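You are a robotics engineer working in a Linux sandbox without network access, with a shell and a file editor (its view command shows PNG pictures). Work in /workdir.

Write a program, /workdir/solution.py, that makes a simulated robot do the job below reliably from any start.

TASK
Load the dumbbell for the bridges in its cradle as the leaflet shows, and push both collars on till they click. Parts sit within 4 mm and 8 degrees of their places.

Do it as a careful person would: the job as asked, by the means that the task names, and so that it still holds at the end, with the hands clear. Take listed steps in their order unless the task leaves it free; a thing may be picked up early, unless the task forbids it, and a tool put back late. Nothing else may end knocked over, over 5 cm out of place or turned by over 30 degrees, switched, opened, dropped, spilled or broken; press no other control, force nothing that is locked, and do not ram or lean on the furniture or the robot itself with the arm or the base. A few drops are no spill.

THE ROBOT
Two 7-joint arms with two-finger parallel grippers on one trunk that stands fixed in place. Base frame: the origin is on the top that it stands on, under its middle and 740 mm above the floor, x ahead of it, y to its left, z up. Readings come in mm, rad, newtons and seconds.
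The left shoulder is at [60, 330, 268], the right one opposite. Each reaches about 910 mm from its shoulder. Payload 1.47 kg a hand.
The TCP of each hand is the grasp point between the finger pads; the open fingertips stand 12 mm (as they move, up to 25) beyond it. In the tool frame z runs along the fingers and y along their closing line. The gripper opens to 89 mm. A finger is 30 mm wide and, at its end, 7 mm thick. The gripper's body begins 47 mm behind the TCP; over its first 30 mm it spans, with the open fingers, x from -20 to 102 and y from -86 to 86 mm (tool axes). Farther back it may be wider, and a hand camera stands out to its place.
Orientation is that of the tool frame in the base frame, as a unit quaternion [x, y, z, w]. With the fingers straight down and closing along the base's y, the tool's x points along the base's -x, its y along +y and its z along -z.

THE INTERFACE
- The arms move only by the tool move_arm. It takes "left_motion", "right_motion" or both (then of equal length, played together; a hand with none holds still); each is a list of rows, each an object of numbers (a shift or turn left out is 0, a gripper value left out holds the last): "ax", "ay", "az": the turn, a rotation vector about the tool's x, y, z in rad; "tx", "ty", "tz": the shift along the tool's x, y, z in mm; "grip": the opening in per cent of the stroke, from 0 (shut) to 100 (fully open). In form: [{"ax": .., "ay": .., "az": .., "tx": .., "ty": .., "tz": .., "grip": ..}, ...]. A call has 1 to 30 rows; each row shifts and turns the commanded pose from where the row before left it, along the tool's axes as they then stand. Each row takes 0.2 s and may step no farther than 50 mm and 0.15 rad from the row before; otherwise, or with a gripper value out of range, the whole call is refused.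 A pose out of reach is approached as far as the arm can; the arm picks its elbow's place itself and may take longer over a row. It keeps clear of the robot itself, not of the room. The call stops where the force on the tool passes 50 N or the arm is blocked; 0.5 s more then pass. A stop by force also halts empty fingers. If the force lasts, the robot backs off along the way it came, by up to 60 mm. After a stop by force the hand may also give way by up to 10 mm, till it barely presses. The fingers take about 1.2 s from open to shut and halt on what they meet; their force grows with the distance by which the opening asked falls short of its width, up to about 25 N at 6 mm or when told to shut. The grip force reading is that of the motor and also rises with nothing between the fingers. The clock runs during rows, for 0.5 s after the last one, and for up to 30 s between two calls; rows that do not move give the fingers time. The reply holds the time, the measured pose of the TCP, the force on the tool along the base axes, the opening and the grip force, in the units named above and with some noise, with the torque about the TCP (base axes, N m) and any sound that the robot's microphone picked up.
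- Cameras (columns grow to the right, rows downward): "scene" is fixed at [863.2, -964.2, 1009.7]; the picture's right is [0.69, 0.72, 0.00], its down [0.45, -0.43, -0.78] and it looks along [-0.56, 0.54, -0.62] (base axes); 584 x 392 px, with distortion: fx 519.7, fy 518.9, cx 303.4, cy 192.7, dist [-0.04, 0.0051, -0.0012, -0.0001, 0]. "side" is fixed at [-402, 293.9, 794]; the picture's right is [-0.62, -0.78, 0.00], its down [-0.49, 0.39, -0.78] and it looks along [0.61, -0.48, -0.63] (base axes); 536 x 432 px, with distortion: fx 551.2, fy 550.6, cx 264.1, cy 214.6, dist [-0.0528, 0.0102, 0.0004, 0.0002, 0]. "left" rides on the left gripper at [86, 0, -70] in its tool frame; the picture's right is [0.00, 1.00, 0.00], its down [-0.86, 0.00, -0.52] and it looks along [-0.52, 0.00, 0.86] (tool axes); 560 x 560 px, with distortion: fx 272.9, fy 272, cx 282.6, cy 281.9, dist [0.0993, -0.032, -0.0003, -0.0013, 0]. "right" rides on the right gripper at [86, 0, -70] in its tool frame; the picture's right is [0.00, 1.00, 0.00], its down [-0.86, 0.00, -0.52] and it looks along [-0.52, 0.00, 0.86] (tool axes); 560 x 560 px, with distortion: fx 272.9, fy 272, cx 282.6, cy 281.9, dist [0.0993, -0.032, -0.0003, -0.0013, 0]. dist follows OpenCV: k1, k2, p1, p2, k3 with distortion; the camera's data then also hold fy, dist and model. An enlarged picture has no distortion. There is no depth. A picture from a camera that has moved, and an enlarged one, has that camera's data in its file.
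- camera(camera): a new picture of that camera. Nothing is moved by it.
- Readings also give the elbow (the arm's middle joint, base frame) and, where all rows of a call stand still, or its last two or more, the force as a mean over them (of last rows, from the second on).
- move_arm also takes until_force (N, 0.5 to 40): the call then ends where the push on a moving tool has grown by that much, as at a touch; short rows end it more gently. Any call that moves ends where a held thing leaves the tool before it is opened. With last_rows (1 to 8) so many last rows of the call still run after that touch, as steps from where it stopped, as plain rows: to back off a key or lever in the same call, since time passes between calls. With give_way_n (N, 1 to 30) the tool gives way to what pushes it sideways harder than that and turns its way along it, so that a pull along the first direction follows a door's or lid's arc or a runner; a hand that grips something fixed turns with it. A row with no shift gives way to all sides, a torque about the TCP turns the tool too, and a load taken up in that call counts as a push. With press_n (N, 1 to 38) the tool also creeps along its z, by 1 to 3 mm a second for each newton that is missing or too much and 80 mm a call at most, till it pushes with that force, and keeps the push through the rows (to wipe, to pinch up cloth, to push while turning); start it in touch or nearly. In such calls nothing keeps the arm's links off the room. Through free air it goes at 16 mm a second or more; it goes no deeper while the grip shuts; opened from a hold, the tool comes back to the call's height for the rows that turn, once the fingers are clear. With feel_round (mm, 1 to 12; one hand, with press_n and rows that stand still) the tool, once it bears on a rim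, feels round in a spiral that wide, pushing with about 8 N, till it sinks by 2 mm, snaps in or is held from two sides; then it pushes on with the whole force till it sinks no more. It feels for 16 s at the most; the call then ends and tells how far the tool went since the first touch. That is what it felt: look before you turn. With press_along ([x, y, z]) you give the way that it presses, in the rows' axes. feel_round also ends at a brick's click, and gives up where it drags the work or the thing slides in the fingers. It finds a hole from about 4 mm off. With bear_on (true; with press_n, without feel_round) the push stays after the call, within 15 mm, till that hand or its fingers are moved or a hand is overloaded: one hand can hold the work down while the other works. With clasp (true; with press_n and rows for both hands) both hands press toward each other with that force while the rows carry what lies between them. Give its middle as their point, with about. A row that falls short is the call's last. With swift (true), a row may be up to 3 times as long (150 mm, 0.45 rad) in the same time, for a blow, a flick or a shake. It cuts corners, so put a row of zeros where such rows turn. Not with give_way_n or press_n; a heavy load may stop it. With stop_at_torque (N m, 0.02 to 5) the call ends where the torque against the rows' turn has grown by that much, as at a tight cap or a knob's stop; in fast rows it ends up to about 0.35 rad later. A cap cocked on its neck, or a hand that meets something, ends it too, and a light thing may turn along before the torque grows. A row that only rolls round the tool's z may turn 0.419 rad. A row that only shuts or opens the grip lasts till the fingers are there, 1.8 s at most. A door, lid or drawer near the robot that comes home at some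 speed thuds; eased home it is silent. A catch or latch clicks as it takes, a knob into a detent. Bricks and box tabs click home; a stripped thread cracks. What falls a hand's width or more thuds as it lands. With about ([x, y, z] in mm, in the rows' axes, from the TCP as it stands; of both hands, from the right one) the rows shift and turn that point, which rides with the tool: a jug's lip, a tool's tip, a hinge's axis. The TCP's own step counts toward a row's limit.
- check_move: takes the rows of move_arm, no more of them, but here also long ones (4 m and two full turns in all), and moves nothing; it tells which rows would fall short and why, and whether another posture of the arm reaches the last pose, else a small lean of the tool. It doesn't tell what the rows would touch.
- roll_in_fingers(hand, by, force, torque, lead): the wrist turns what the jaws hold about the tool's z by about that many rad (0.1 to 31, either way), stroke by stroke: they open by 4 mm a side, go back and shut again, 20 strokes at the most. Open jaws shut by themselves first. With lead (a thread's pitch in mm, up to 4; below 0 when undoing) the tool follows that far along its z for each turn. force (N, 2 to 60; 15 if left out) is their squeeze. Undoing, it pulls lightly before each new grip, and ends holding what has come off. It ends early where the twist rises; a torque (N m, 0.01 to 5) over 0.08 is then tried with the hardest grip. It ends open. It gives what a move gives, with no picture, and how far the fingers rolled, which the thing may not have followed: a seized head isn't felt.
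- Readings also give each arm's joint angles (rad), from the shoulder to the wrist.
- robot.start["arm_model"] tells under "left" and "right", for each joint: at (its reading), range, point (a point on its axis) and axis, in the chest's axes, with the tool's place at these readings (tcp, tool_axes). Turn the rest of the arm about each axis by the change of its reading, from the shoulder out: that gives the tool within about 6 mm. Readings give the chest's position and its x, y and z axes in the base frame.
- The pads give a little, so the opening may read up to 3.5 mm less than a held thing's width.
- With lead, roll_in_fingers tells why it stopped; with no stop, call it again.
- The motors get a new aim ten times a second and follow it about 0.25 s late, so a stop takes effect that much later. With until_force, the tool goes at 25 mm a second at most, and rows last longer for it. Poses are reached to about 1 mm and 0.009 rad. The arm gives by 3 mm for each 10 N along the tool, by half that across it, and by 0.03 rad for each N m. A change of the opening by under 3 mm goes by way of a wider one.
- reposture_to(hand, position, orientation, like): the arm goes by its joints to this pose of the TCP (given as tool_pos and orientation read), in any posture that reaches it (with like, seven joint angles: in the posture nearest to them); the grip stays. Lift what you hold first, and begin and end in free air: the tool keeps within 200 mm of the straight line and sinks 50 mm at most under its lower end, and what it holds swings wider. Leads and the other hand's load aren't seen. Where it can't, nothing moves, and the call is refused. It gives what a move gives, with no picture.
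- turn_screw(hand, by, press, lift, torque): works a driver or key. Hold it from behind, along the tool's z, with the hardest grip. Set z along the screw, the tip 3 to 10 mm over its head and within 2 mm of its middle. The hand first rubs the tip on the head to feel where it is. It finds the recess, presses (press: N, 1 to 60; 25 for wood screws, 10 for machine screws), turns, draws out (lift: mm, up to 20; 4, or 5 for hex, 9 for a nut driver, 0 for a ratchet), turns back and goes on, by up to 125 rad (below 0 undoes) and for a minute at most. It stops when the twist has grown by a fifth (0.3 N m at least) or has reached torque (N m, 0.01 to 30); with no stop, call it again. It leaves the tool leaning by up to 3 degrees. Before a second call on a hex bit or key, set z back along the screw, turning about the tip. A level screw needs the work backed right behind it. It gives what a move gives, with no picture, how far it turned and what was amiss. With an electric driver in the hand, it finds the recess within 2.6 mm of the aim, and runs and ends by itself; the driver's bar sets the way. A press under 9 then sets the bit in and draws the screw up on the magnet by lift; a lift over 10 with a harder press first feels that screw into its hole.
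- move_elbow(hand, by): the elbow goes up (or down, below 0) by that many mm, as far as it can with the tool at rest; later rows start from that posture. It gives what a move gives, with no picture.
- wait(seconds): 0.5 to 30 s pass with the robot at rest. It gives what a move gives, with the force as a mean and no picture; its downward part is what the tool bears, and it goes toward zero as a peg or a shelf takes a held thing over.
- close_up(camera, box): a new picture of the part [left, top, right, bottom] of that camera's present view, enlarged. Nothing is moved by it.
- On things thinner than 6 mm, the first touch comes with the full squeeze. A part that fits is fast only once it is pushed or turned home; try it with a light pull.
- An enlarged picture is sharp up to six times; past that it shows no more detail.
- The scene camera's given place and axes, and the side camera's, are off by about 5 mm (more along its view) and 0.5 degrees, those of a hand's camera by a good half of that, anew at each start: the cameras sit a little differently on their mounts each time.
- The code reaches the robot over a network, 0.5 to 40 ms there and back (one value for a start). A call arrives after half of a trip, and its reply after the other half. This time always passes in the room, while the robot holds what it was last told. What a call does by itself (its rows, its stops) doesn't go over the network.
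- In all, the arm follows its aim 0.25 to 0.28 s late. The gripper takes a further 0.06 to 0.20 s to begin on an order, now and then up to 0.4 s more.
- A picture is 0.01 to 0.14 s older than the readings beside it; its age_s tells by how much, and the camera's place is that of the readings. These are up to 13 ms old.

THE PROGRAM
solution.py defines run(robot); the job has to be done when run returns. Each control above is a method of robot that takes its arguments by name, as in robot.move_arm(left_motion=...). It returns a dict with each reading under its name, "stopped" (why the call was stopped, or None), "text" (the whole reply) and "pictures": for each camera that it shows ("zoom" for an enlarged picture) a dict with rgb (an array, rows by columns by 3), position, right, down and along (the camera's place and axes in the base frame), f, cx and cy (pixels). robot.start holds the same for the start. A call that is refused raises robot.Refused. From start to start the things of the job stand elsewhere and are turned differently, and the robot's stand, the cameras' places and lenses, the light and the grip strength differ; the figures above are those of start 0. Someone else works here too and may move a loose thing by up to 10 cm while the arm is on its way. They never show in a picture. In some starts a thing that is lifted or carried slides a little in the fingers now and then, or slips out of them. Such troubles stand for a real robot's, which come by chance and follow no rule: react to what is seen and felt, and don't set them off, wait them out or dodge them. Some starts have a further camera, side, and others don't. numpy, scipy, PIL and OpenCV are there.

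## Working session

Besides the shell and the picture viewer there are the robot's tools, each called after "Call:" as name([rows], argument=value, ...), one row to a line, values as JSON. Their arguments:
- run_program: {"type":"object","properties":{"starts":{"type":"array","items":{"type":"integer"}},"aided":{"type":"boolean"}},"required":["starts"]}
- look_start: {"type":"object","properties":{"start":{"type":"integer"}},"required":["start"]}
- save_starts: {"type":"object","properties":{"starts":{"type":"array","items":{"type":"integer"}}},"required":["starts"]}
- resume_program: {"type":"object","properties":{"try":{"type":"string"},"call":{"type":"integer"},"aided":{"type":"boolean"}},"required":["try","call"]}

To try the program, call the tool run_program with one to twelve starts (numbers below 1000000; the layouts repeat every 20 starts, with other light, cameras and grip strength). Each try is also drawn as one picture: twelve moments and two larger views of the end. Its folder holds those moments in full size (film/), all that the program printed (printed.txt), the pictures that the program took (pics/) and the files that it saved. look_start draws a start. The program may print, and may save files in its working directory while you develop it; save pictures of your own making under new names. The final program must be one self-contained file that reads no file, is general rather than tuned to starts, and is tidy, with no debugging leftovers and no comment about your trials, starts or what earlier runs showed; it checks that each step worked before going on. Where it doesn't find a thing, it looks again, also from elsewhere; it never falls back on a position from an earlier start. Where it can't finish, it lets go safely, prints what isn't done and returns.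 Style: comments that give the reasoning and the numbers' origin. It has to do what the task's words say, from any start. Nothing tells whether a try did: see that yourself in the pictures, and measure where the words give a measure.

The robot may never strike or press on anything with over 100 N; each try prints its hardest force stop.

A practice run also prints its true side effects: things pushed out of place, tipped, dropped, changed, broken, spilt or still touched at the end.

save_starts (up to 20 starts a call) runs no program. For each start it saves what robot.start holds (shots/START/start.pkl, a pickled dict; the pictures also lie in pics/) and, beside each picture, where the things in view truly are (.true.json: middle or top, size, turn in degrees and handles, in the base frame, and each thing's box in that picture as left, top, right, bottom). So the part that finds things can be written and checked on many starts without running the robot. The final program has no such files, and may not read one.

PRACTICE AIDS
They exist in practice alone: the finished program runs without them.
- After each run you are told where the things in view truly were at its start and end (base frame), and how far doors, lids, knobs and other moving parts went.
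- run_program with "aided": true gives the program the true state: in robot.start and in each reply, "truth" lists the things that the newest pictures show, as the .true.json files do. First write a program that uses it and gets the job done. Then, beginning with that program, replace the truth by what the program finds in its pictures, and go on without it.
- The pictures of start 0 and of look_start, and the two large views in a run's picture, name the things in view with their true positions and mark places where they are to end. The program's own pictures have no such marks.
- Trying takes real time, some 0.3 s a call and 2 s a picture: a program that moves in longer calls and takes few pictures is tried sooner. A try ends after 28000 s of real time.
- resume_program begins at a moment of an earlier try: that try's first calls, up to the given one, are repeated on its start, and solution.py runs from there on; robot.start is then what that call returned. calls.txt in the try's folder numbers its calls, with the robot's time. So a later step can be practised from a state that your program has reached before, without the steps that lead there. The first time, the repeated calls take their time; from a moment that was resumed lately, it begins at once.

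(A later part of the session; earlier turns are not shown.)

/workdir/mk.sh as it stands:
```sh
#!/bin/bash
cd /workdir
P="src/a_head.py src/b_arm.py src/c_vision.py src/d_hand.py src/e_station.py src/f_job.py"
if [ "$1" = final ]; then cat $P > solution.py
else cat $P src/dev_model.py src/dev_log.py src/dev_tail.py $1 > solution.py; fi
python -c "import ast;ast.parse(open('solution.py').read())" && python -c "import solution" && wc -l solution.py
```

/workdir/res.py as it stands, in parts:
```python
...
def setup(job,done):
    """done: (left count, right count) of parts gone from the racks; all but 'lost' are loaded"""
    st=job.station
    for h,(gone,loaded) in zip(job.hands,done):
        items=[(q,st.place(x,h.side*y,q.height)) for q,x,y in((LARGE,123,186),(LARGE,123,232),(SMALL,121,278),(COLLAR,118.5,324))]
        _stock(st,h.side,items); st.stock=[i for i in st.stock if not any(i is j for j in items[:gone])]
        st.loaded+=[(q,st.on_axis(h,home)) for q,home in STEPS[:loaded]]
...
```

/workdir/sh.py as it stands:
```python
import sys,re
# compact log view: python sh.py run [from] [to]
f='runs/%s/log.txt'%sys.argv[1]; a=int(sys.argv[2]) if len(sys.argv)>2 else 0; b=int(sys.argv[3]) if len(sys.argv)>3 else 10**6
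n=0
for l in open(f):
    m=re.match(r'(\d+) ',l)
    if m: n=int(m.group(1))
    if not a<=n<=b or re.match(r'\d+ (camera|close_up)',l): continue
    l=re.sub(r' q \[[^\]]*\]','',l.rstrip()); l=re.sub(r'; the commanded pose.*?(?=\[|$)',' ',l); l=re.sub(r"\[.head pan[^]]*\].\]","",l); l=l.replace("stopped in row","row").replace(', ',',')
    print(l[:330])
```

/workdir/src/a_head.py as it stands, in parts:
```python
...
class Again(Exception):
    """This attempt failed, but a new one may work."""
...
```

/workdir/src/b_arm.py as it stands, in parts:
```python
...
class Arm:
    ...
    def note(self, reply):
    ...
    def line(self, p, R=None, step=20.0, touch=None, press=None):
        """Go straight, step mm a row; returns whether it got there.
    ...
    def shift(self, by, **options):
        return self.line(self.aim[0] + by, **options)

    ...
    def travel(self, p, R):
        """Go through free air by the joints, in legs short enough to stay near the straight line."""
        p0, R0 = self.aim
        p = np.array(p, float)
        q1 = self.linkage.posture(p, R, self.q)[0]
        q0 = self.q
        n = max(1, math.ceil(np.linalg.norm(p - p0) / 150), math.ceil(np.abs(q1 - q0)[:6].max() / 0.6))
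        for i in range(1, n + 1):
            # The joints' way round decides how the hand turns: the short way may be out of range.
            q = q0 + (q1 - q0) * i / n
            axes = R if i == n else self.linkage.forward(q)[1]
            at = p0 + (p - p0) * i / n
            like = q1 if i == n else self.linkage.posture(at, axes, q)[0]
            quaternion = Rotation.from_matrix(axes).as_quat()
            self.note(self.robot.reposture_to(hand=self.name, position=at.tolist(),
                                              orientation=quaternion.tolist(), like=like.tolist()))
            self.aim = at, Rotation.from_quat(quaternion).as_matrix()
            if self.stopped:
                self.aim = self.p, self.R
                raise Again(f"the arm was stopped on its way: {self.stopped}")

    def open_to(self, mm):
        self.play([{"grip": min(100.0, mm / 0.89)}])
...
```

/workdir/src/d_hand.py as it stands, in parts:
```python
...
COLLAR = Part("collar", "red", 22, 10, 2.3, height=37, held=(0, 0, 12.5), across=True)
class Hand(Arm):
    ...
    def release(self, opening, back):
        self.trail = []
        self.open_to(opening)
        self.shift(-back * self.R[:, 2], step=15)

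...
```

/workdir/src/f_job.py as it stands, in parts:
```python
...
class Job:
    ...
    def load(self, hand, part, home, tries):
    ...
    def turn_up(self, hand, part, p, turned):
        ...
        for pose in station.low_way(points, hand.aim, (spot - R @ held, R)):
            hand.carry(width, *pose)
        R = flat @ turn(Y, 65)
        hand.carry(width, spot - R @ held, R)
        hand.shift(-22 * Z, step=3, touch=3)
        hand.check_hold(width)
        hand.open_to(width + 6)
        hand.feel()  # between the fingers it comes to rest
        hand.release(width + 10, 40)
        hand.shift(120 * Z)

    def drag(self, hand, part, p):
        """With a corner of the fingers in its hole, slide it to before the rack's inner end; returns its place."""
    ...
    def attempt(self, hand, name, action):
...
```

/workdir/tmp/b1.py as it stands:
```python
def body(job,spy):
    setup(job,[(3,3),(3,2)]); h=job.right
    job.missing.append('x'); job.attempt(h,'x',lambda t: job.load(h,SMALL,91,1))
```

```bash
cd /workdir && python sh.py 025_start7 | cut -c1-220; grep -E "^(5[0-9]|6[0-9]) " runs/025_start7/log.txt | cut -c1-250 | head -12
```

```text
1 394s repo r [300.1,-300.1,259.9] F [0.6,-0.2,-0.4] M [-0.03,0.05,0.01] w 10.0 W347
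2 395s wait r [300.1,-300.0,259.9] F [0.3,0.8,-0.1] M [-0.02,0.01,0.01] w 10.0 W347
4 398s repo r [245.7,-285.9,199.7] F [-0.7,-0.4,-0.4] M [-0.02,0.01,-0.01] w 10.0 W347
5 399s wait r [245.8,-285.9,200.0] F [-0.3,0.2,0.3] M [-0.01,0.02,0.02] w 10.0 W347
7 402s repo r [280.5,-252.2,200.5] F [0.0,0.1,-0.2] M [-0.06,0.02,0.01] w 10.0 W347
8 403s wait r [280.2,-252.3,200.0] F [-0.5,-0.2,0.6] M [0.02,0.0,0.0] w 10.0 W347
10 406s repo r [245.8,-216.6,199.8] F [0.8,0.4,0.4] M [0.0,0.01,0.04] w 10.0 W347
11 407s wait r [245.9,-216.6,199.8] F [0.7,0.3,-0.5] M [-0.02,0.04,-0.01] w 10.0 W347
    FIT locate v3 [ 242.45 -250.76   28.71] moved [-0.32  0.66 -0.29] axis [-0.01 -0.    1.  ] share 0.94 [('small',[242.0,-251.0,30.0],-91.0,0)]
13 415s move r [245.9,-216.6,199.8] F [-0.2,-0.3,0.4] M [0.0,0.02,0.01] w 87.8 W347
14 418s repo r [256.1,-274.4,113.7] F [0.0,-0.1,-0.1] M [0.01,-0.02,0.01] w 87.8 W347
15 419s wait r [256.1,-274.3,113.8] F [0.7,0.5,-0.3] M [0.0,0.01,0.02] w 87.8 W347
    FIT confirm v4 [ 241.95 -250.41   28.5 ] moved [-0.5   0.35 -0.2 ] axis [-0.01 -0.    1.  ] share 0.96 [('small',[242.0,-251.0,30.0],-91.0,0)]
17 420s move r [248.0,-261.6,82.5] F [-0.3,0.7,-0.5] M [-0.02,-0.01,-0.01] w 87.8 W347
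18 422s move r [240.2,-247.2,45.1] F [0.1,-0.1,-0.8] M [-0.02,-0.01,0.01] w 87.8 W347
19 424s move r [240.5,-247.3,46.8] F [-0.8,-2.6,6.8] M [-0.19,0.31,0.09] w 74.7 W347
      changed [('small',245,-256,44,-91,1)]
20 426s move r [243.4,-253.2,62.0] F [-0.5,0.8,-3.2] M [-0.01,0.0,-0.01] w 74.7 W347
      changed [('small',246,-144,5,-122,0),('leaflet',671,-50,133,90,0)]
21 432s move r [244.8,-136.1,71.1] F [0.4,-0.2,0.2] M [-0.03,0.01,0.03] w 64.8 W347
    PRINT x: it slipped out of the fingers
22 433s move r [244.8,-136.3,70.4] F [-0.5,-0.1,-0.7] M [0.0,0.02,0.01] w 74.7 W347
23 434s move r [246.2,-175.1,151.4] F [0.2,-0.4,-0.6] M [0.02,0.0,-0.01] w 74.7 W347
24 436s repo r [272.6,-237.3,205.5] F [0.6,-0.5,1.1] M [0.02,0.02,-0.01] w 74.7 W347
25 438s repo r [299.8,-299.9,259.5] F [-0.2,-0.3,-0.3] M [-0.01,0.0,0.0] w 74.7 W347
26 439s wait r [299.7,-300.0,259.5] F [0.2,-0.1,0.7] M [-0.01,-0.01,0.0] w 74.7 W347
28 442s repo r [263.1,-194.4,200.1] F [1.3,-0.3,0.3] M [-0.02,0.01,0.04] w 74.7 W347
29 444s wait r [262.9,-194.1,199.9] F [1.4,-0.6,0.5] M [0.01,0.0,-0.04] w 74.7 W347
      changed [('leaflet',671,-50,133,90,0)]
31 446s repo r [297.4,-159.2,200.2] F [-0.8,-0.5,1.0] M [0.02,-0.02,-0.02] w 74.7 W347
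32 448s wait r [297.4,-159.4,200.3] F [1.0,0.1,0.2] M [0.0,-0.02,0.02] w 74.7 W347
34 450s repo r [262.7,-124.2,200.0] F [0.2,0.3,-0.4] M [0.01,-0.02,-0.01] w 74.7 W347
35 451s wait r [262.8,-124.5,200.1] F [-0.2,0.4,-0.5] M [0.05,0.01,0.0] w 74.7 W347
    FIT locate v8 [ 246.24 -143.43    3.85] moved [-1.73  0.72 -1.15] axis [-0.02  0.01  1.  ] share 1.00 [('small',[246.0,-144.0,5.0],-122.0,0)]
37 458s move r [262.8,-124.5,200.0] F [-0.5,1.4,-0.8] M [0.02,0.02,-0.03] w 87.8 W347
38 460s repo r [258.8,-119.8,89.1] F [-0.5,-0.2,0.6] M [-0.07,-0.02,-0.02] w 87.8 W347
39 461s wait r [258.7,-119.6,89.4] F [0.5,-0.6,-0.1] M [-0.02,0.02,0.01] w 87.8 W347
    FIT confirm v9 [ 245.76 -144.1     3.63] moved [-0.49 -0.67 -0.22] axis [-0.02  0.    1.  ] share 1.00 [('small',[246.0,-144.0,5.0],-122.0,0)]
41 462s move r [251.2,-133.1,57.0] F [0.9,0.0,-0.5] M [-0.04,0.0,0.03] w 87.8 W347
42 464s move r [243.1,-148.5,20.8] F [-0.4,0.5,0.0] M [0.02,-0.02,0.01] w 87.8 W347
43 466s move r [243.1,-147.3,22.5] F [2.1,1.0,2.3] M [0.09,0.06,-0.1] w 76.1 W347
      changed [('small',245,-144,82,-122,0),('leaflet',671,-50,133,90,0)]
44 471s move r [242.6,-147.3,99.9] F [0.8,0.1,-2.5] M [0.02,0.01,-0.04] w 76.1 W347
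      changed [('small',247,-143,82,120,1)]
45 478s move r [245.4,-139.2,100.0] F [0.7,0.0,-1.9] M [-0.01,0.03,0.01] w 76.1 W347
      changed [('small',245,-141,82,88,1)]
46 480s move r [244.8,-136.7,99.6] F [-0.3,0.0,-2.7] M [0.01,-0.02,0.02] w 76.1 W347
      changed [('small',245,-139,52,21,89)]
47 485s move r [245.1,-121.0,47.5] F [-0.3,0.2,-2.2] M [0.05,-0.02,0.01] w 76.1 W347
      changed [('small',245,-140,38,29,89)]
48 487s move r [245.0,-121.6,33.6] F [0.8,-0.5,-0.3] M [-0.03,-0.01,0.01] w 76.1 W347 row 7 (right hand): UNTIL 
      changed [('small',242,-139,38,1,90)]
49 488s move r [244.9,-121.6,33.6] F [-0.7,0.1,0.5] M [0.01,0.02,-0.01] w 81.5 W347
50 490s wait r [244.9,-121.6,33.6] F [-0.8,-0.4,-0.8] M [0.02,0.02,-0.01] w 81.5 W347
      changed [('small',239,-139,37,1,90)]
51 491s move r [244.9,-121.6,33.5] F [-0.8,0.0,0.2] M [-0.01,0.01,0.0] w 85.5 W347
      changed [('small',242,-139,38,0,90)]
52 492s move r [245.3,-85.8,51.2] F [0.4,0.8,-0.1] M [0.0,-0.01,0.02] w 85.5 W347
53 494s move r [245.6,-86.7,171.1] F [0.2,-0.3,0.4] M [-0.01,0.0,0.0] w 85.5 W347
    PRINT x: the small plate had to be stood up
54 495s move r [245.3,-86.5,170.8] F [-0.2,1.0,0.0] M [0.03,0.01,0.0] w 88.3 W347
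55 496s move r [245.0,-2.7,208.4] F [0.4,0.1,1.0] M [-0.01,0.0,-0.03] w 88.3 W347
56 reposture_to REFUSED it found no way there; nothing moved
    PRINT x: it found no way there; nothing moved
57 498s move r [244.9,-3.2,208.2] F [0.1,-0.1,-0.4] M [0.01,-0.01,-0.01] w 88.3 W347
58 498s move r [244.9,-3.1,208.2] F [0.4,0.3,0.0] M [0.0,0.01,0.02] w 88.3 W347
59 reposture_to REFUSED it found no way there; nothing moved
    PRINT x: it found no way there; nothing moved
60 499s move r [244.9,-3.1,208.2] F [-0.2,-0.3,-0.3] M [-0.03,0.01,0.0] w 88.3 W347
61 500s move r [244.9,-3.1,208.2] F [-0.2,0.2,-0.9] M [0.01,0.02,0.02] w 88.3 W347
62 reposture_to REFUSED it found no way there; nothing moved
    PRINT x: it found no way there; nothing moved
63 501s move r [244.9,-3.1,208.2] F [-0.5,0.3,0.0] M [0.03,-0.04,0.01] w 88.3 W347
64 502s move r [244.9,-3.1,208.2] F [-0.1,0.1,-0.1] M [-0.01,-0.02,0.02] w 88.3 W347
65 reposture_to REFUSED it found no way there; nothing moved
    PRINT x: it found no way there; nothing moved
66 503s move r [244.9,-3.1,208.2] F [0.0,0.0,1.0] M [-0.01,0.03,-0.06] w 88.3 W347
67 504s move r [244.9,-3.1,208.2] F [-0.3,-0.5,0.2] M [0.02,0.01,-0.01] w 88.3 W347
    PRINT Not done: Trouble('6 attempts at x failed')
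    PRINT calls 67 maxW 348
50 490s wait r [244.9, -121.6, 33.6] F [-0.8, -0.4, -0.8] M [0.02, 0.02, -0.01] w 81.5 q [-1.04 -1.    2.18  2.07  0.21  1.51  2.38] W347  
51 491s move r [244.9, -121.6, 33.5] F [-0.8, 0.0, 0.2] M [-0.01, 0.01, 0.0] w 85.5 q [-1.04 -1.    2.18  2.07  0.21  1.51  2.38] W347  
52 492s move r [245.3, -85.8, 51.2] F [0.4, 0.8, -0.1] M [0.0, -0.01, 0.02] w 85.5 q [-1.07 -1.01  2.17  1.94  0.2   1.62  2.37] W347  
53 494s move r [245.6, -86.7, 171.1] F [0.2, -0.3, 0.4] M [-0.01, 0.0, 0.0] w 85.5 q [-0.94 -0.8   1.97  1.94  0.02  1.81  2.34] W347  
54 495s move r [245.3, -86.5, 170.8] F [-0.2, 1.0, 0.0] M [0.03, 0.01, 0.0] w 88.3 q [-0.94 -0.8   1.97  1.94  0.02  1.81  2.34] W347  
55 496s move r [245.0, -2.7, 208.4] F [0.4, 0.1, 1.0] M [-0.01, 0.0, -0.03] w 88.3 q [-1.12 -0.93  2.04  1.51  0.06  2.07  2.29] W347  
56 reposture_to REFUSED it found no way there; nothing moved
57 498s move r [244.9, -3.2, 208.2] F [0.1, -0.1, -0.4] M [0.01, -0.01, -0.01] w 88.3 q [-1.12 -0.93  2.04  1.51  0.06  2.07  2.29] W347  
58 498s move r [244.9, -3.1, 208.2] F [0.4, 0.3, 0.0] M [0.0, 0.01, 0.02] w 88.3 q [-1.12 -0.93  2.04  1.51  0.06  2.07  2.29] W347  
59 reposture_to REFUSED it found no way there; nothing moved
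60 499s move r [244.9, -3.1, 208.2] F [-0.2, -0.3, -0.3] M [-0.03, 0.01, 0.0] w 88.3 q [-1.12 -0.93  2.04  1.51  0.06  2.07  2.29] W347  
61 500s move r [244.9, -3.1, 208.2] F [-0.2, 0.2, -0.9] M [0.01, 0.02, 0.02] w 88.3 q [-1.12 -0.93  2.04  1.51  0.06  2.07  2.29] W347  
```

View /workdir/runs/025_start7/film.png

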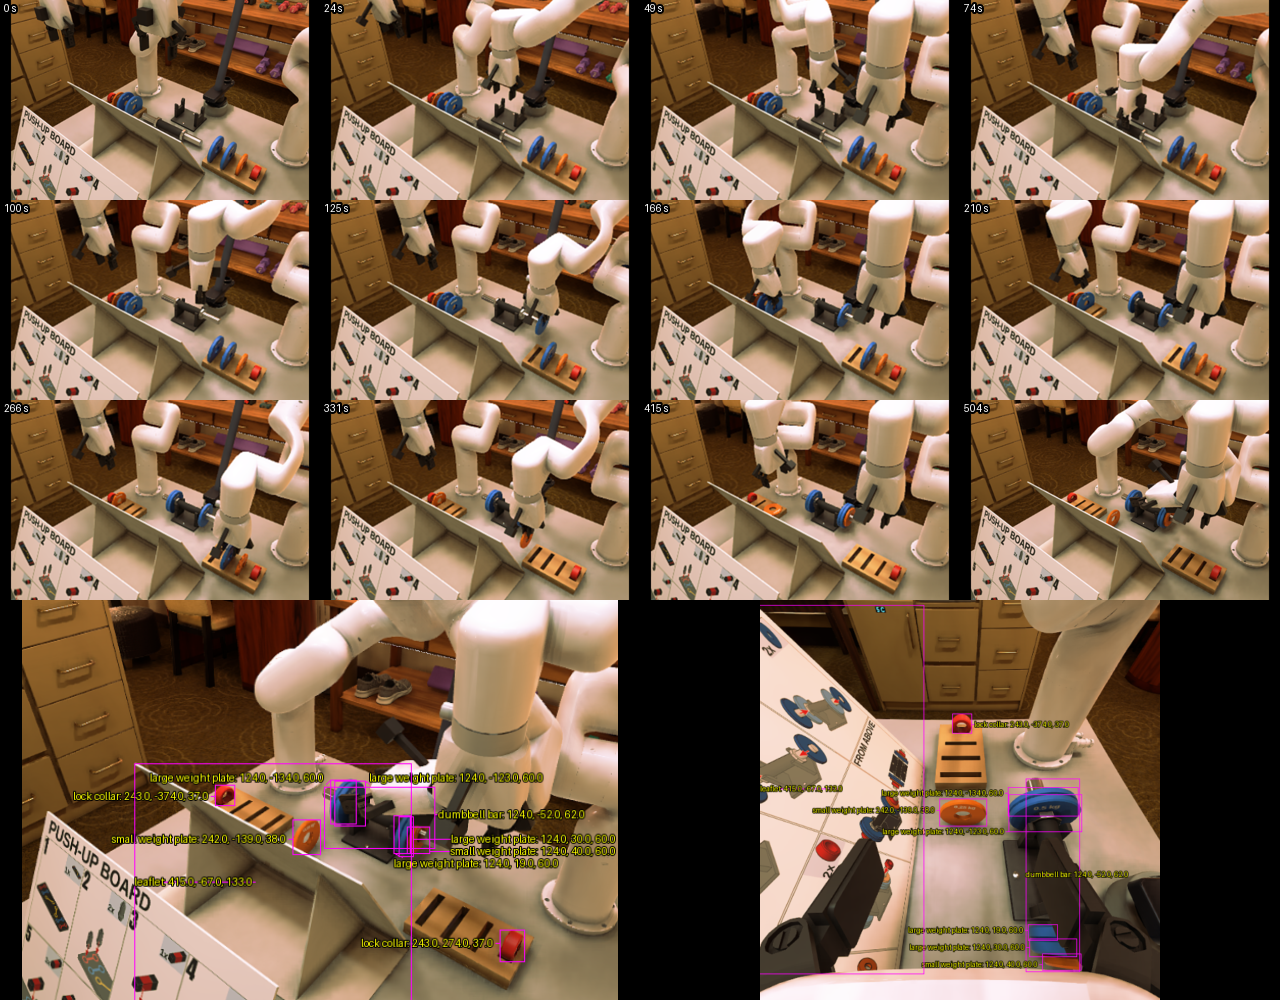

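```bash
cd /workdir && python - <<'E'
import re
s=open('src/f_job.py').read()
s=s.replace("""        hand.release(width + 10, 40)
        hand.shift(120 * Z)
""","""        hand.release(width + 10, 40)
        hand.shift(90 * Z)
        hand.line(spot + 150 * Z, flat)
""")
open('src/f_job.py','w').write(s)
s=open('src/b_arm.py').read()
s=s.replace("""            self.note(self.robot.reposture_to(hand=self.name, position=at.tolist(),
                                              orientation=quaternion.tolist(), like=like.tolist()))
            self.aim = at, Rotation.from_quat(quaternion).as_matrix()
""","""            try:
                self.note(self.robot.reposture_to(hand=self.name, position=at.tolist(),
                                                  orientation=quaternion.tolist(), like=like.tolist()))
                self.aim = at, Rotation.from_quat(quaternion).as_matrix()
            except self.robot.Refused:  # no way by the joints; rows go as far as the arm can
                if not self.line(at, axes) and i == n:
                    raise Again("the arm cannot get there") from None
""")
open('src/b_arm.py','w').write(s)
E
python res.py 019_start7 tmp/b1.py
```

```text
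1204 solution.py
[125.02765791933452, -49.807463357085105, 0.0]
```

Call:
resume_program(try="019_start7", call=248, aided=true)

```text
start 7: the program ran to its end; ended at 581 s after 116 calls; force stops 0; side effects: none; picture: runs/026_start7/film.png
truly, at the start (base frame, mm): dumbbell bar middle [229.0, -65.0, 20.0], turned -178.0 degrees; large weight plate middle [248.0, 136.0, 53.0], turned 180.0 degrees; large weight plate middle [248.0, 182.0, 53.0], turned -180.0 degrees; small weight plate middle [247.0, 228.0, 43.0], turned 180.0 degrees; large weight plate middle [248.0, -236.0, 53.0], turned 180.0 degrees; large weight plate middle [248.0, -282.0, 53.0], turned 180.0 degrees; small weight plate middle [243.0, -328.0, 43.0], turned 0.0 degrees; lock collar middle [243.0, 274.0, 37.0], turned 180.0 degrees; lock collar middle [243.0, -374.0, 37.0], turned 0.0 degrees; leaflet middle [415.0, -67.0, 133.0], turned -89.0 degrees
truly, at the end (base frame, mm): dumbbell bar middle [124.0, -50.0, 62.0], turned 180.0 degrees; large weight plate middle [124.0, 21.0, 60.0], turned 180.0 degrees; large weight plate middle [125.0, 32.0, 60.0], turned 180.0 degrees; small weight plate middle [124.0, 42.0, 60.0], turned 180.0 degrees; large weight plate middle [124.0, -120.0, 60.0], turned 180.0 degrees; large weight plate middle [124.0, -131.0, 60.0], turned 180.0 degrees; small weight plate middle [124.0, -141.0, 61.0], turned 180.0 degrees; lock collar middle [243.0, 274.0, 37.0], turned -180.0 degrees; lock collar middle [243.0, -374.0, 37.0], turned 0.0 degrees; leaflet middle [513.0, -55.0, 133.0], turned -83.0 degrees
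x: the small plate had to be stood up
x: the arm was stopped on its way: stopped (right hand): the arm was blocked; the commanded pose is now the measured one
calls 113 maxW 348
```

```bash
cd /workdir && cat > tmp/b1.py <<'E'
def body(job,spy):
    setup(job,[(4,3),(4,4)]); h=job.left
    job.missing.append('x'); job.attempt(h,'x',lambda t: job.load(h,COLLAR,106.5,1))
E
python res.py 019_start0 tmp/b1.py
```

```text
1204 solution.py
[124.3135238965291, -100.40839149479918, 0.0]
```

Call:
resume_program(try="019_start0", call=348, aided=true)

```text
start 0: the program ran to its end; ended at 693 s after 85 calls; force stops 0; side effects: none; picture: runs/027_start0/film.png
truly, at the start (base frame, mm): dumbbell bar middle [228.0, -86.0, 20.0], turned 168.0 degrees; large weight plate middle [248.0, 86.0, 53.0], turned 180.0 degrees; large weight plate middle [248.0, 132.0, 53.0], turned 180.0 degrees; small weight plate middle [247.0, 178.0, 43.0], turned 180.0 degrees; large weight plate middle [247.0, -286.0, 53.0], turned 180.0 degrees; large weight plate middle [247.0, -332.0, 53.0], turned 180.0 degrees; small weight plate middle [243.0, -378.0, 43.0], turned 0.0 degrees; lock collar middle [243.0, 224.0, 37.0], turned 180.0 degrees; lock collar middle [243.0, -424.0, 37.0], turned 0.0 degrees; leaflet middle [419.0, -132.0, 133.0], turned -89.0 degrees; leaflet middle [671.0, -100.0, 133.0], turned 90.0 degrees
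truly, at the end (base frame, mm): dumbbell bar middle [125.0, -99.0, 62.0], turned -179.0 degrees; large weight plate middle [124.0, -28.0, 60.0], turned -179.0 degrees; large weight plate middle [124.0, -17.0, 60.0], turned -179.0 degrees; small weight plate middle [123.0, -7.0, 60.0], turned -179.0 degrees; large weight plate middle [126.0, -169.0, 61.0], turned -179.0 degrees; large weight plate middle [126.0, -180.0, 61.0], turned -179.0 degrees; small weight plate middle [126.0, -190.0, 60.0], turned -179.0 degrees; lock collar middle [123.0, 9.0, 62.0], turned 1.0 degrees; lock collar middle [127.0, -206.0, 62.0], turned -179.0 degrees; leaflet middle [419.0, -132.0, 133.0], turned -89.0 degrees
x: the collar had to be stood up
calls 82 maxW 384
```

```bash
cd /workdir; python sh.py 026_start7 18 62 | cut -c1-220; echo; python sh.py 027_start0 | cut -c1-200 | sed -n 12,100p
```

```text
18 423s move r [239.6,-247.4,45.4] F [-0.3,-0.7,-0.5] M [-0.01,0.0,-0.01] w 87.9 W347
      changed [('small',243,-251,30,-92,0)]
19 424s move r [240.6,-247.8,47.1] F [0.2,-2.0,6.9] M [-0.2,0.31,0.03] w 74.6 W347
      changed [('small',246,-257,44,-92,0)]
20 427s move r [243.9,-253.6,61.8] F [-1.0,-0.3,-2.8] M [0.0,-0.02,0.01] w 74.6 W347
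      changed [('small',244,-140,53,-122,0),('leaflet',671,-50,133,90,0)]
21 433s move r [244.2,-136.0,70.6] F [0.3,-0.6,-3.1] M [0.02,0.02,0.03] w 74.6 W347
      changed [('small',244,-139,50,-178,89)]
22 438s move r [244.5,-120.9,49.1] F [-0.5,-0.6,-1.8] M [0.08,-0.03,0.01] w 74.3 W347
      changed [('small',245,-140,37,-178,89)]
23 440s move r [245.0,-122.1,35.7] F [-0.6,0.0,0.1] M [-0.01,-0.01,0.0] w 74.3 W347 row 6 (right hand): UNTIL 
      changed [('small',245,-139,37,-180,90)]
24 441s move r [244.6,-121.6,35.6] F [-0.9,0.0,-0.8] M [-0.01,-0.01,0.0] w 82.0 W347
25 442s wait r [244.6,-121.6,35.6] F [-0.3,-0.4,-0.2] M [-0.01,-0.03,0.02] w 82.0 W347
26 443s move r [244.6,-121.6,35.6] F [-0.3,-0.2,-0.1] M [0.0,-0.01,0.0] w 86.0 W347
27 445s move r [243.9,-85.6,54.9] F [0.2,0.0,0.6] M [0.0,0.0,0.04] w 86.0 W347
28 447s move r [243.2,-85.2,143.2] F [0.9,-1.5,0.5] M [0.03,0.02,0.0] w 86.0 W347
29 451s move r [244.5,-139.9,202.6] F [0.4,0.6,-0.1] M [0.01,0.0,-0.03] w 86.0 W347
    PRINT x: the small plate had to be stood up
30 452s move r [244.2,-139.8,202.1] F [-0.2,-0.5,-0.1] M [-0.04,0.04,-0.02] w 88.6 W347
31 453s move r [244.2,-139.8,202.1] F [-0.2,0.0,1.1] M [0.01,0.01,0.01] w 88.6 W347
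32 456s repo r [263.5,-193.3,221.6] F [0.0,-0.5,0.5] M [0.03,-0.04,-0.03] w 88.6 W347
33 reposture_to REFUSED it found no way there; nothing moved
34 458s move r [281.8,-246.7,241.2] F [-0.5,0.0,-0.1] M [0.02,0.01,-0.02] w 88.6 W347
35 460s repo r [300.1,-299.7,260.1] F [-0.2,0.4,-0.5] M [0.02,0.0,0.01] w 88.6 W347
36 461s wait r [300.1,-299.7,260.1] F [1.1,-0.5,0.9] M [0.0,0.0,-0.01] w 88.6 W347
38 reposture_to REFUSED it found no way there; nothing moved
39 465s move r [270.2,-232.9,228.6] F [-0.1,-0.5,-0.2] M [0.02,-0.07,-0.02] w 88.6 W347
40 467s repo r [240.7,-166.8,199.5] F [0.3,0.3,-0.7] M [0.02,-0.04,-0.01] w 88.6 W347
41 468s wait r [240.8,-166.9,199.6] F [-0.2,0.1,0.5] M [-0.03,0.01,0.03] w 88.6 W347
      changed [('leaflet',671,-50,133,90,0)]
43 471s repo r [275.9,-131.6,199.9] F [0.5,-0.4,0.5] M [0.0,0.02,-0.02] w 88.6 W347
44 472s wait r [275.8,-131.6,199.8] F [0.4,-1.9,0.0] M [-0.01,0.03,-0.01] w 88.6 W347
46 474s repo r [240.0,-96.2,200.0] F [0.3,-0.6,0.8] M [0.0,0.0,0.03] w 88.6 W347
47 476s wait r [240.2,-96.4,200.0] F [-0.9,1.0,0.5] M [0.02,0.0,-0.02] w 88.6 W347
    FIT locate v8 [ 245.48 -139.04   36.33] moved [ 1.65 -1.51  1.33] axis [-0.01  1.    0.  ] share 0.95 [('small',[245.0,-139.0,37.0],-180.0,90)]
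49 483s move r [240.2,-96.4,199.9] F [0.0,-0.2,0.1] M [0.0,0.0,-0.01] w 30.2 W347
      changed [('leaflet',671,-50,133,90,0)]
50 485s repo r [261.0,-139.8,153.5] F [0.3,0.3,-0.5] M [0.01,0.0,0.01] w 30.2 W347
51 487s wait r [261.1,-139.6,153.7] F [-0.5,1.0,-0.5] M [0.02,-0.01,-0.02] w 30.2 W347
    FIT confirm v9 [ 245.31 -138.94   37.11] moved [-0.17  0.1   0.78] axis [-0.01  1.    0.  ] share 1.00 [('small',[245.0,-139.0,37.0],-180.0,90)]
53 488s move r [252.7,-140.5,119.2] F [0.5,0.3,0.3] M [0.01,0.0,0.01] w 30.2 W347
54 488s move r [254.0,-138.3,120.2] F [-0.4,-0.7,-0.3] M [-0.03,0.01,0.02] w 30.2 W347
55 490s move r [245.5,-138.0,81.5] F [0.0,0.3,-0.6] M [0.0,-0.02,-0.01] w 30.2 W347
      changed [('small',245,-138,37,180,91)]
56 492s move r [245.5,-138.1,81.6] F [0.0,-0.9,0.2] M [-0.05,0.02,-0.01] w 8.9 W347
      changed [('small',246,-138,77,180,90)]
57 495s move r [246.3,-138.1,121.6] F [-0.2,0.2,-3.2] M [0.0,0.0,-0.01] w 8.9 W347
58 496s wait r [246.2,-138.1,121.4] F [-0.1,0.1,-2.7] M [-0.01,0.03,0.03] w 8.9 W347
    FIT part_in_hand v10 [ 246.35 -137.35   77.88] moved [0.35 0.72 0.97] axis [ 0.01 -1.   -0.  ] share 0.84 [('small',[246.0,-138.0,77.0],180.0,90)]
    FIT part_in_hand v10 [ 246.35 -137.35   77.87] moved [ 8.02  0.76 17.72] axis [ 0.01 -1.   -0.  ] share 0.83 [('small',[246.0,-138.0,77.0],180.0,90)]
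      changed [('small',240,-194,78,179,90)]
60 499s move r [240.6,-194.6,121.9] F [-0.3,0.0,-3.2] M [0.02,0.0,-0.01] w 8.9 W347
      changed [('small',126,-191,62,179,90)]
61 504s move r [130.9,-191.3,106.1] F [0.4,-0.2,-2.7] M [0.02,-0.04,0.01] w 8.9 W347
62 506s wait r [130.9,-191.4,106.4] F [-0.2,0.5,-3.2] M [-0.04,-0.03,0.0] w 8.9 W347

15 582s repo l [251.9,240.6,118.6] F [1.1,0.0,0.2] M [0.01,-0.01,-0.01] w 55.3 W334
16 584s wait l [251.8,240.5,118.7] F [0.0,-0.4,-0.5] M [-0.01,-0.01,0.0] w 55.3 W334
    FIT confirm v4 [243.21 210.22  35.11] moved [0.37 0.43 0.48] axis [0.02 0.02 1.  ] share 0.97 [('lock',[243.0,210.0,35.0],-51.0,0)]
18 584s move l [247.3,226.4,87.4] F [0.2,-0.6,-0.2] M [0.01,-0.02,0.0] w 55.3 W346
19 585s move l [248.0,225.7,87.4] F [-0.4,0.0,0.0] M [-0.01,0.0,0.0] w 55.3 W347
20 587s move l [243.0,209.0,52.4] F [0.2,-0.1,-0.3] M [0.05,0.06,0.02] w 55.3 W360
      changed [('lock',244,210,35,-52,0)]
21 589s move l [243.7,208.9,53.4] F [0.7,-1.2,3.2] M [-0.09,-0.05,0.01] w 43.8 W360
      changed [('lock',243,209,51,-52,0)]
22 591s move l [243.3,208.4,68.8] F [0.5,-0.3,-1.1] M [0.0,0.0,-0.01] w 43.8 W356
      changed [('lock',244,62,50,-42,1)]
23 598s move l [244.0,60.6,68.3] F [-0.3,-0.1,-0.2] M [0.03,-0.01,0.01] w 43.8 W344
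      changed [('lock',244,-12,50,-37,2),('leaflet',671,-100,133,90,0)]
24 601s move l [243.9,-13.1,68.4] F [-0.7,0.0,-0.7] M [0.02,-0.03,-0.01] w 43.8 W318
      changed [('lock',245,-10,34,0,91)]
25 606s move l [245.0,-28.5,34.4] F [-0.3,0.0,0.3] M [-0.01,-0.01,0.03] w 43.1 W100
      changed [('lock',245,-10,24,0,91)]
26 608s move l [244.5,-28.6,23.8] F [0.2,0.1,1.3] M [0.01,0.01,0.01] w 43.1 W94 row 6 (left hand): UNTIL 
      changed [('lock',245,-9,22,0,90)]
27 609s move l [245.2,-28.0,23.6] F [0.6,-0.4,0.5] M [0.01,-0.02,0.0] w 50.5 W93
      changed [('lock',247,-9,22,0,90)]
28 610s wait l [245.3,-27.9,23.6] F [-0.2,0.9,0.2] M [-0.01,0.0,0.02] w 50.5 W93
      changed [('lock',249,-9,22,0,90)]
29 611s move l [245.2,-27.9,23.5] F [-0.1,-0.3,-1.2] M [0.0,0.02,0.0] w 54.2 W93
      changed [('lock',247,-9,22,0,90)]
30 613s move l [244.4,-65.1,39.8] F [0.1,-0.1,0.5] M [0.03,-0.04,-0.02] w 54.2 W78
31 614s move l [242.1,-64.8,131.1] F [0.6,1.0,0.9] M [0.01,0.02,-0.02] w 54.2 W92
32 618s move l [243.5,-9.2,186.6] F [0.3,-0.2,-0.1] M [0.0,-0.03,-0.02] w 54.2 W384
    PRINT x: the collar had to be stood up
33 619s move l [243.4,-9.5,186.8] F [0.4,-0.8,0.4] M [-0.03,-0.03,0.01] w 64.7 W383
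34 620s move l [243.4,-9.5,186.8] F [-0.4,0.1,-1.4] M [0.0,0.0,-0.01] w 64.7 W383
35 622s repo l [262.8,42.5,210.5] F [0.0,0.1,0.2] M [0.04,-0.01,0.02] w 64.7 W355
36 624s repo l [281.0,95.9,235.7] F [0.4,-0.8,-0.6] M [0.01,0.03,0.02] w 64.7 W347
37 625s repo l [299.5,149.9,259.7] F [-0.3,0.7,-0.4] M [0.02,0.01,-0.03] w 64.7 W346
38 627s wait l [299.5,149.7,259.5] F [-0.2,0.1,-0.1] M [-0.02,0.01,0.0] w 64.7 W346
40 628s repo l [283.7,85.2,240.0] F [-0.2,-0.8,-0.6] M [0.01,0.01,0.0] w 64.7 W349
41 630s repo l [266.8,22.2,219.7] F [1.3,0.3,0.3] M [-0.01,-0.02,0.0] w 64.7 W369
      changed [('leaflet',671,-100,133,90,0)]
42 631s repo l [251.0,-42.4,200.0] F [0.1,-0.1,0.7] M [-0.01,-0.04,-0.01] w 64.7 W346
43 632s wait l [251.1,-42.1,200.0] F [-0.3,0.2,0.2] M [0.01,0.01,0.0] w 64.7 W346
45 635s repo l [285.3,-6.8,199.7] F [-0.1,0.0,0.7] M [0.0,0.01,0.01] w 64.7 W362
46 636s wait l [285.2,-7.0,199.7] F [1.4,0.2,-0.7] M [0.0,0.01,-0.02] w 64.7 W362
48 639s repo l [251.2,27.9,200.0] F [-0.3,-0.1,-0.5] M [-0.02,-0.01,0.02] w 64.7 W369
49 640s wait l [251.2,27.8,200.1] F [1.3,0.1,0.8] M [-0.01,0.0,0.0] w 64.7 W369
    FIT locate v8 [246.54  -9.44  21.18] moved [1.4  0.64 1.18] axis [0.01 1.   0.01] share 1.00 [('lock',[247.0,-9.0,22.0],0.0,90)]
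51 645s move l [251.3,27.8,200.0] F [-0.8,-0.5,0.0] M [-0.02,-0.02,-0.02] w 56.5 W369
      changed [('leaflet',671,-100,133,90,0)]
52 647s repo l [253.8,9.0,153.8] F [1.3,-0.9,0.2] M [0.0,0.0,-0.01] w 56.5 W369
53 648s repo l [255.8,-9.4,108.1] F [-0.2,-1.0,-0.2] M [-0.03,-0.02,0.01] w 56.5 W336
54 650s wait l [255.7,-9.9,108.4] F [0.1,-0.6,0.4] M [0.04,-0.01,-0.01] w 56.5 W336
    FIT confirm v9 [247.05  -8.71  22.49] moved [0.5  0.73 1.31] axis [0.01 1.   0.01] share 1.00 [('lock',[247.0,-9.0,22.0],0.0,90)]
56 650s move l [252.1,-9.7,74.9] F [-0.1,0.8,-0.6] M [-0.05,0.0,-0.02] w 56.5 W317
57 653s move l [248.1,-8.1,34.2] F [0.5,0.2,0.1] M [0.01,0.01,0.0] w 56.5 W292
      changed [('lock',247,-10,22,-1,90)]
58 654s move l [248.3,-8.7,34.1] F [-0.9,-0.9,0.5] M [-0.03,0.02,0.02] w 42.9 W291
      changed [('lock',246,-10,54,-1,90)]
59 657s move l [247.5,-9.3,66.6] F [-0.8,-0.4,-0.6] M [-0.05,-0.02,-0.03] w 42.9 W314
60 658s wait l [247.5,-9.3,66.5] F [-2.1,0.5,0.0] M [0.03,0.01,0.0] w 42.9 W313
    FIT part_in_hand v10 [246.27 -10.55  54.08] moved [ 0.01 -1.23 -0.81] axis [-0.01 -1.   -0.01] share 0.68 [('lock',[246.0,-10.0,54.0],-1.0,90)]
    FIT part_in_hand v10 [243.65 -28.68  29.25] moved [-0.6  -7.5  -7.66] axis [-0.01 -1.   -0.01] share 0.47 [('lock',[246.0,-10.0,54.0],-1.0,90)]
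      changed [('lock',238,51,61,-1,90)]
62 662s move l [241.2,52.3,73.3] F [0.4,0.3,-0.5] M [-0.03,-0.02,-0.01] w 42.9 W353
      changed [('dumbbell',125,-99,62,-179,90),('lock',123,49,60,-1,89)]
63 667s move l [128.7,50.8,71.4] F [0.2,0.2,-0.4] M [-0.03,0.04,0.03] w 42.9 W359
      changed [('lock',124,49,60,-1,89)]
64 668s wait l [128.9,50.1,71.5] F [0.1,-0.3,-0.3] M [-0.02,0.0,0.01] w 42.9 W358
    FIT part_in_hand v11 [123.22  49.29  60.61] moved [-0.73 -0.7  -0.31] axis [-0. -1.  0.] share 0.55 [('lock',[124.0,49.0,60.0],-1.0,89)]
    FIT part_in_hand v11 [123.12  49.35  60.72] moved [1.71 5.37 5.22] axis [-0. -1.  0.] share 0.55 [('lock',[124.0,49.0,60.0],-1.0,89)]
      changed [('lock',124,46,60,-1,89)]
66 669s move l [128.8,47.2,71.5] F [0.3,-0.7,-0.7] M [0.01,-0.02,0.01] w 42.9 W355
      changed [('lock',124,45,61,-1,89)]
67 670s move l [129.7,46.9,72.3] F [-0.3,-0.1,0.6] M [0.01,-0.01,0.02] w 42.9 W356
68 671s wait l [129.7,46.9,72.2] F [0.5,-0.7,0.3] M [-0.03,-0.03,-0.02] w 42.9 W356
      changed [('large',124,-17,60,-179,90),('lock',123,15,61,-1,89)]
69 674s move l [128.7,16.0,72.3] F [-1.8,0.6,3.5] M [0.03,0.03,-0.02] w 42.9 W330
70 675s wait l [128.7,15.9,72.3] F [-0.8,0.0,-0.1] M [0.0,0.0,0.0] w 42.9 W331
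71 676s move l [128.7,15.8,72.3] F [0.5,-0.2,0.9] M [0.02,-0.05,0.0] w 51.5 W330
72 678s move l [153.8,15.6,126.8] F [0.0,0.3,-0.6] M [-0.02,0.02,-0.02] w 51.5 W363
73 679s repo l [165.9,48.0,151.7] F [-0.2,-0.1,0.5] M [0.03,0.01,0.03] w 51.5 W372
74 680s move l [165.9,48.0,151.7] F [-0.4,-0.2,0.9] M [0.03,-0.01,0.01] w 31.3 W372
75 682s move l [146.3,47.7,110.8] F [-0.2,-0.8,-0.5] M [-0.04,-0.01,-0.01] w 31.3 W360
76 682s move l [147.4,47.9,110.7] F [0.1,0.5,1.0] M [-0.01,-0.01,0.01] w 31.3 W360
77 684s move l [130.9,49.6,73.1] F [-0.2,0.0,-0.9] M [0.02,0.03,0.01] w 31.3 W344
      changed [('lock',123,9,62,1,90)]
78 687s move l [131.2,34.4,74.6] F [0.2,1.2,1.0] M [0.02,-0.03,0.04] w 31.3 W336 row 9 (left hand): UNTIL ['heard: snap']
79 688s move l [131.1,41.7,74.6] F [0.0,0.1,-0.3] M [-0.01,-0.03,0.0] w 31.3 W340
80 689s move l [169.4,42.3,156.1] F [0.8,0.2,-0.2] M [-0.01,-0.03,0.02] w 31.3 W370
81 692s repo l [234.2,96.3,207.6] F [0.8,0.5,-0.3] M [-0.01,0.0,-0.02] w 31.3 W342
82 693s repo l [299.5,149.9,259.5] F [-0.3,0.2,0.4] M [0.0,-0.05,0.05] w 31.3 W347
```

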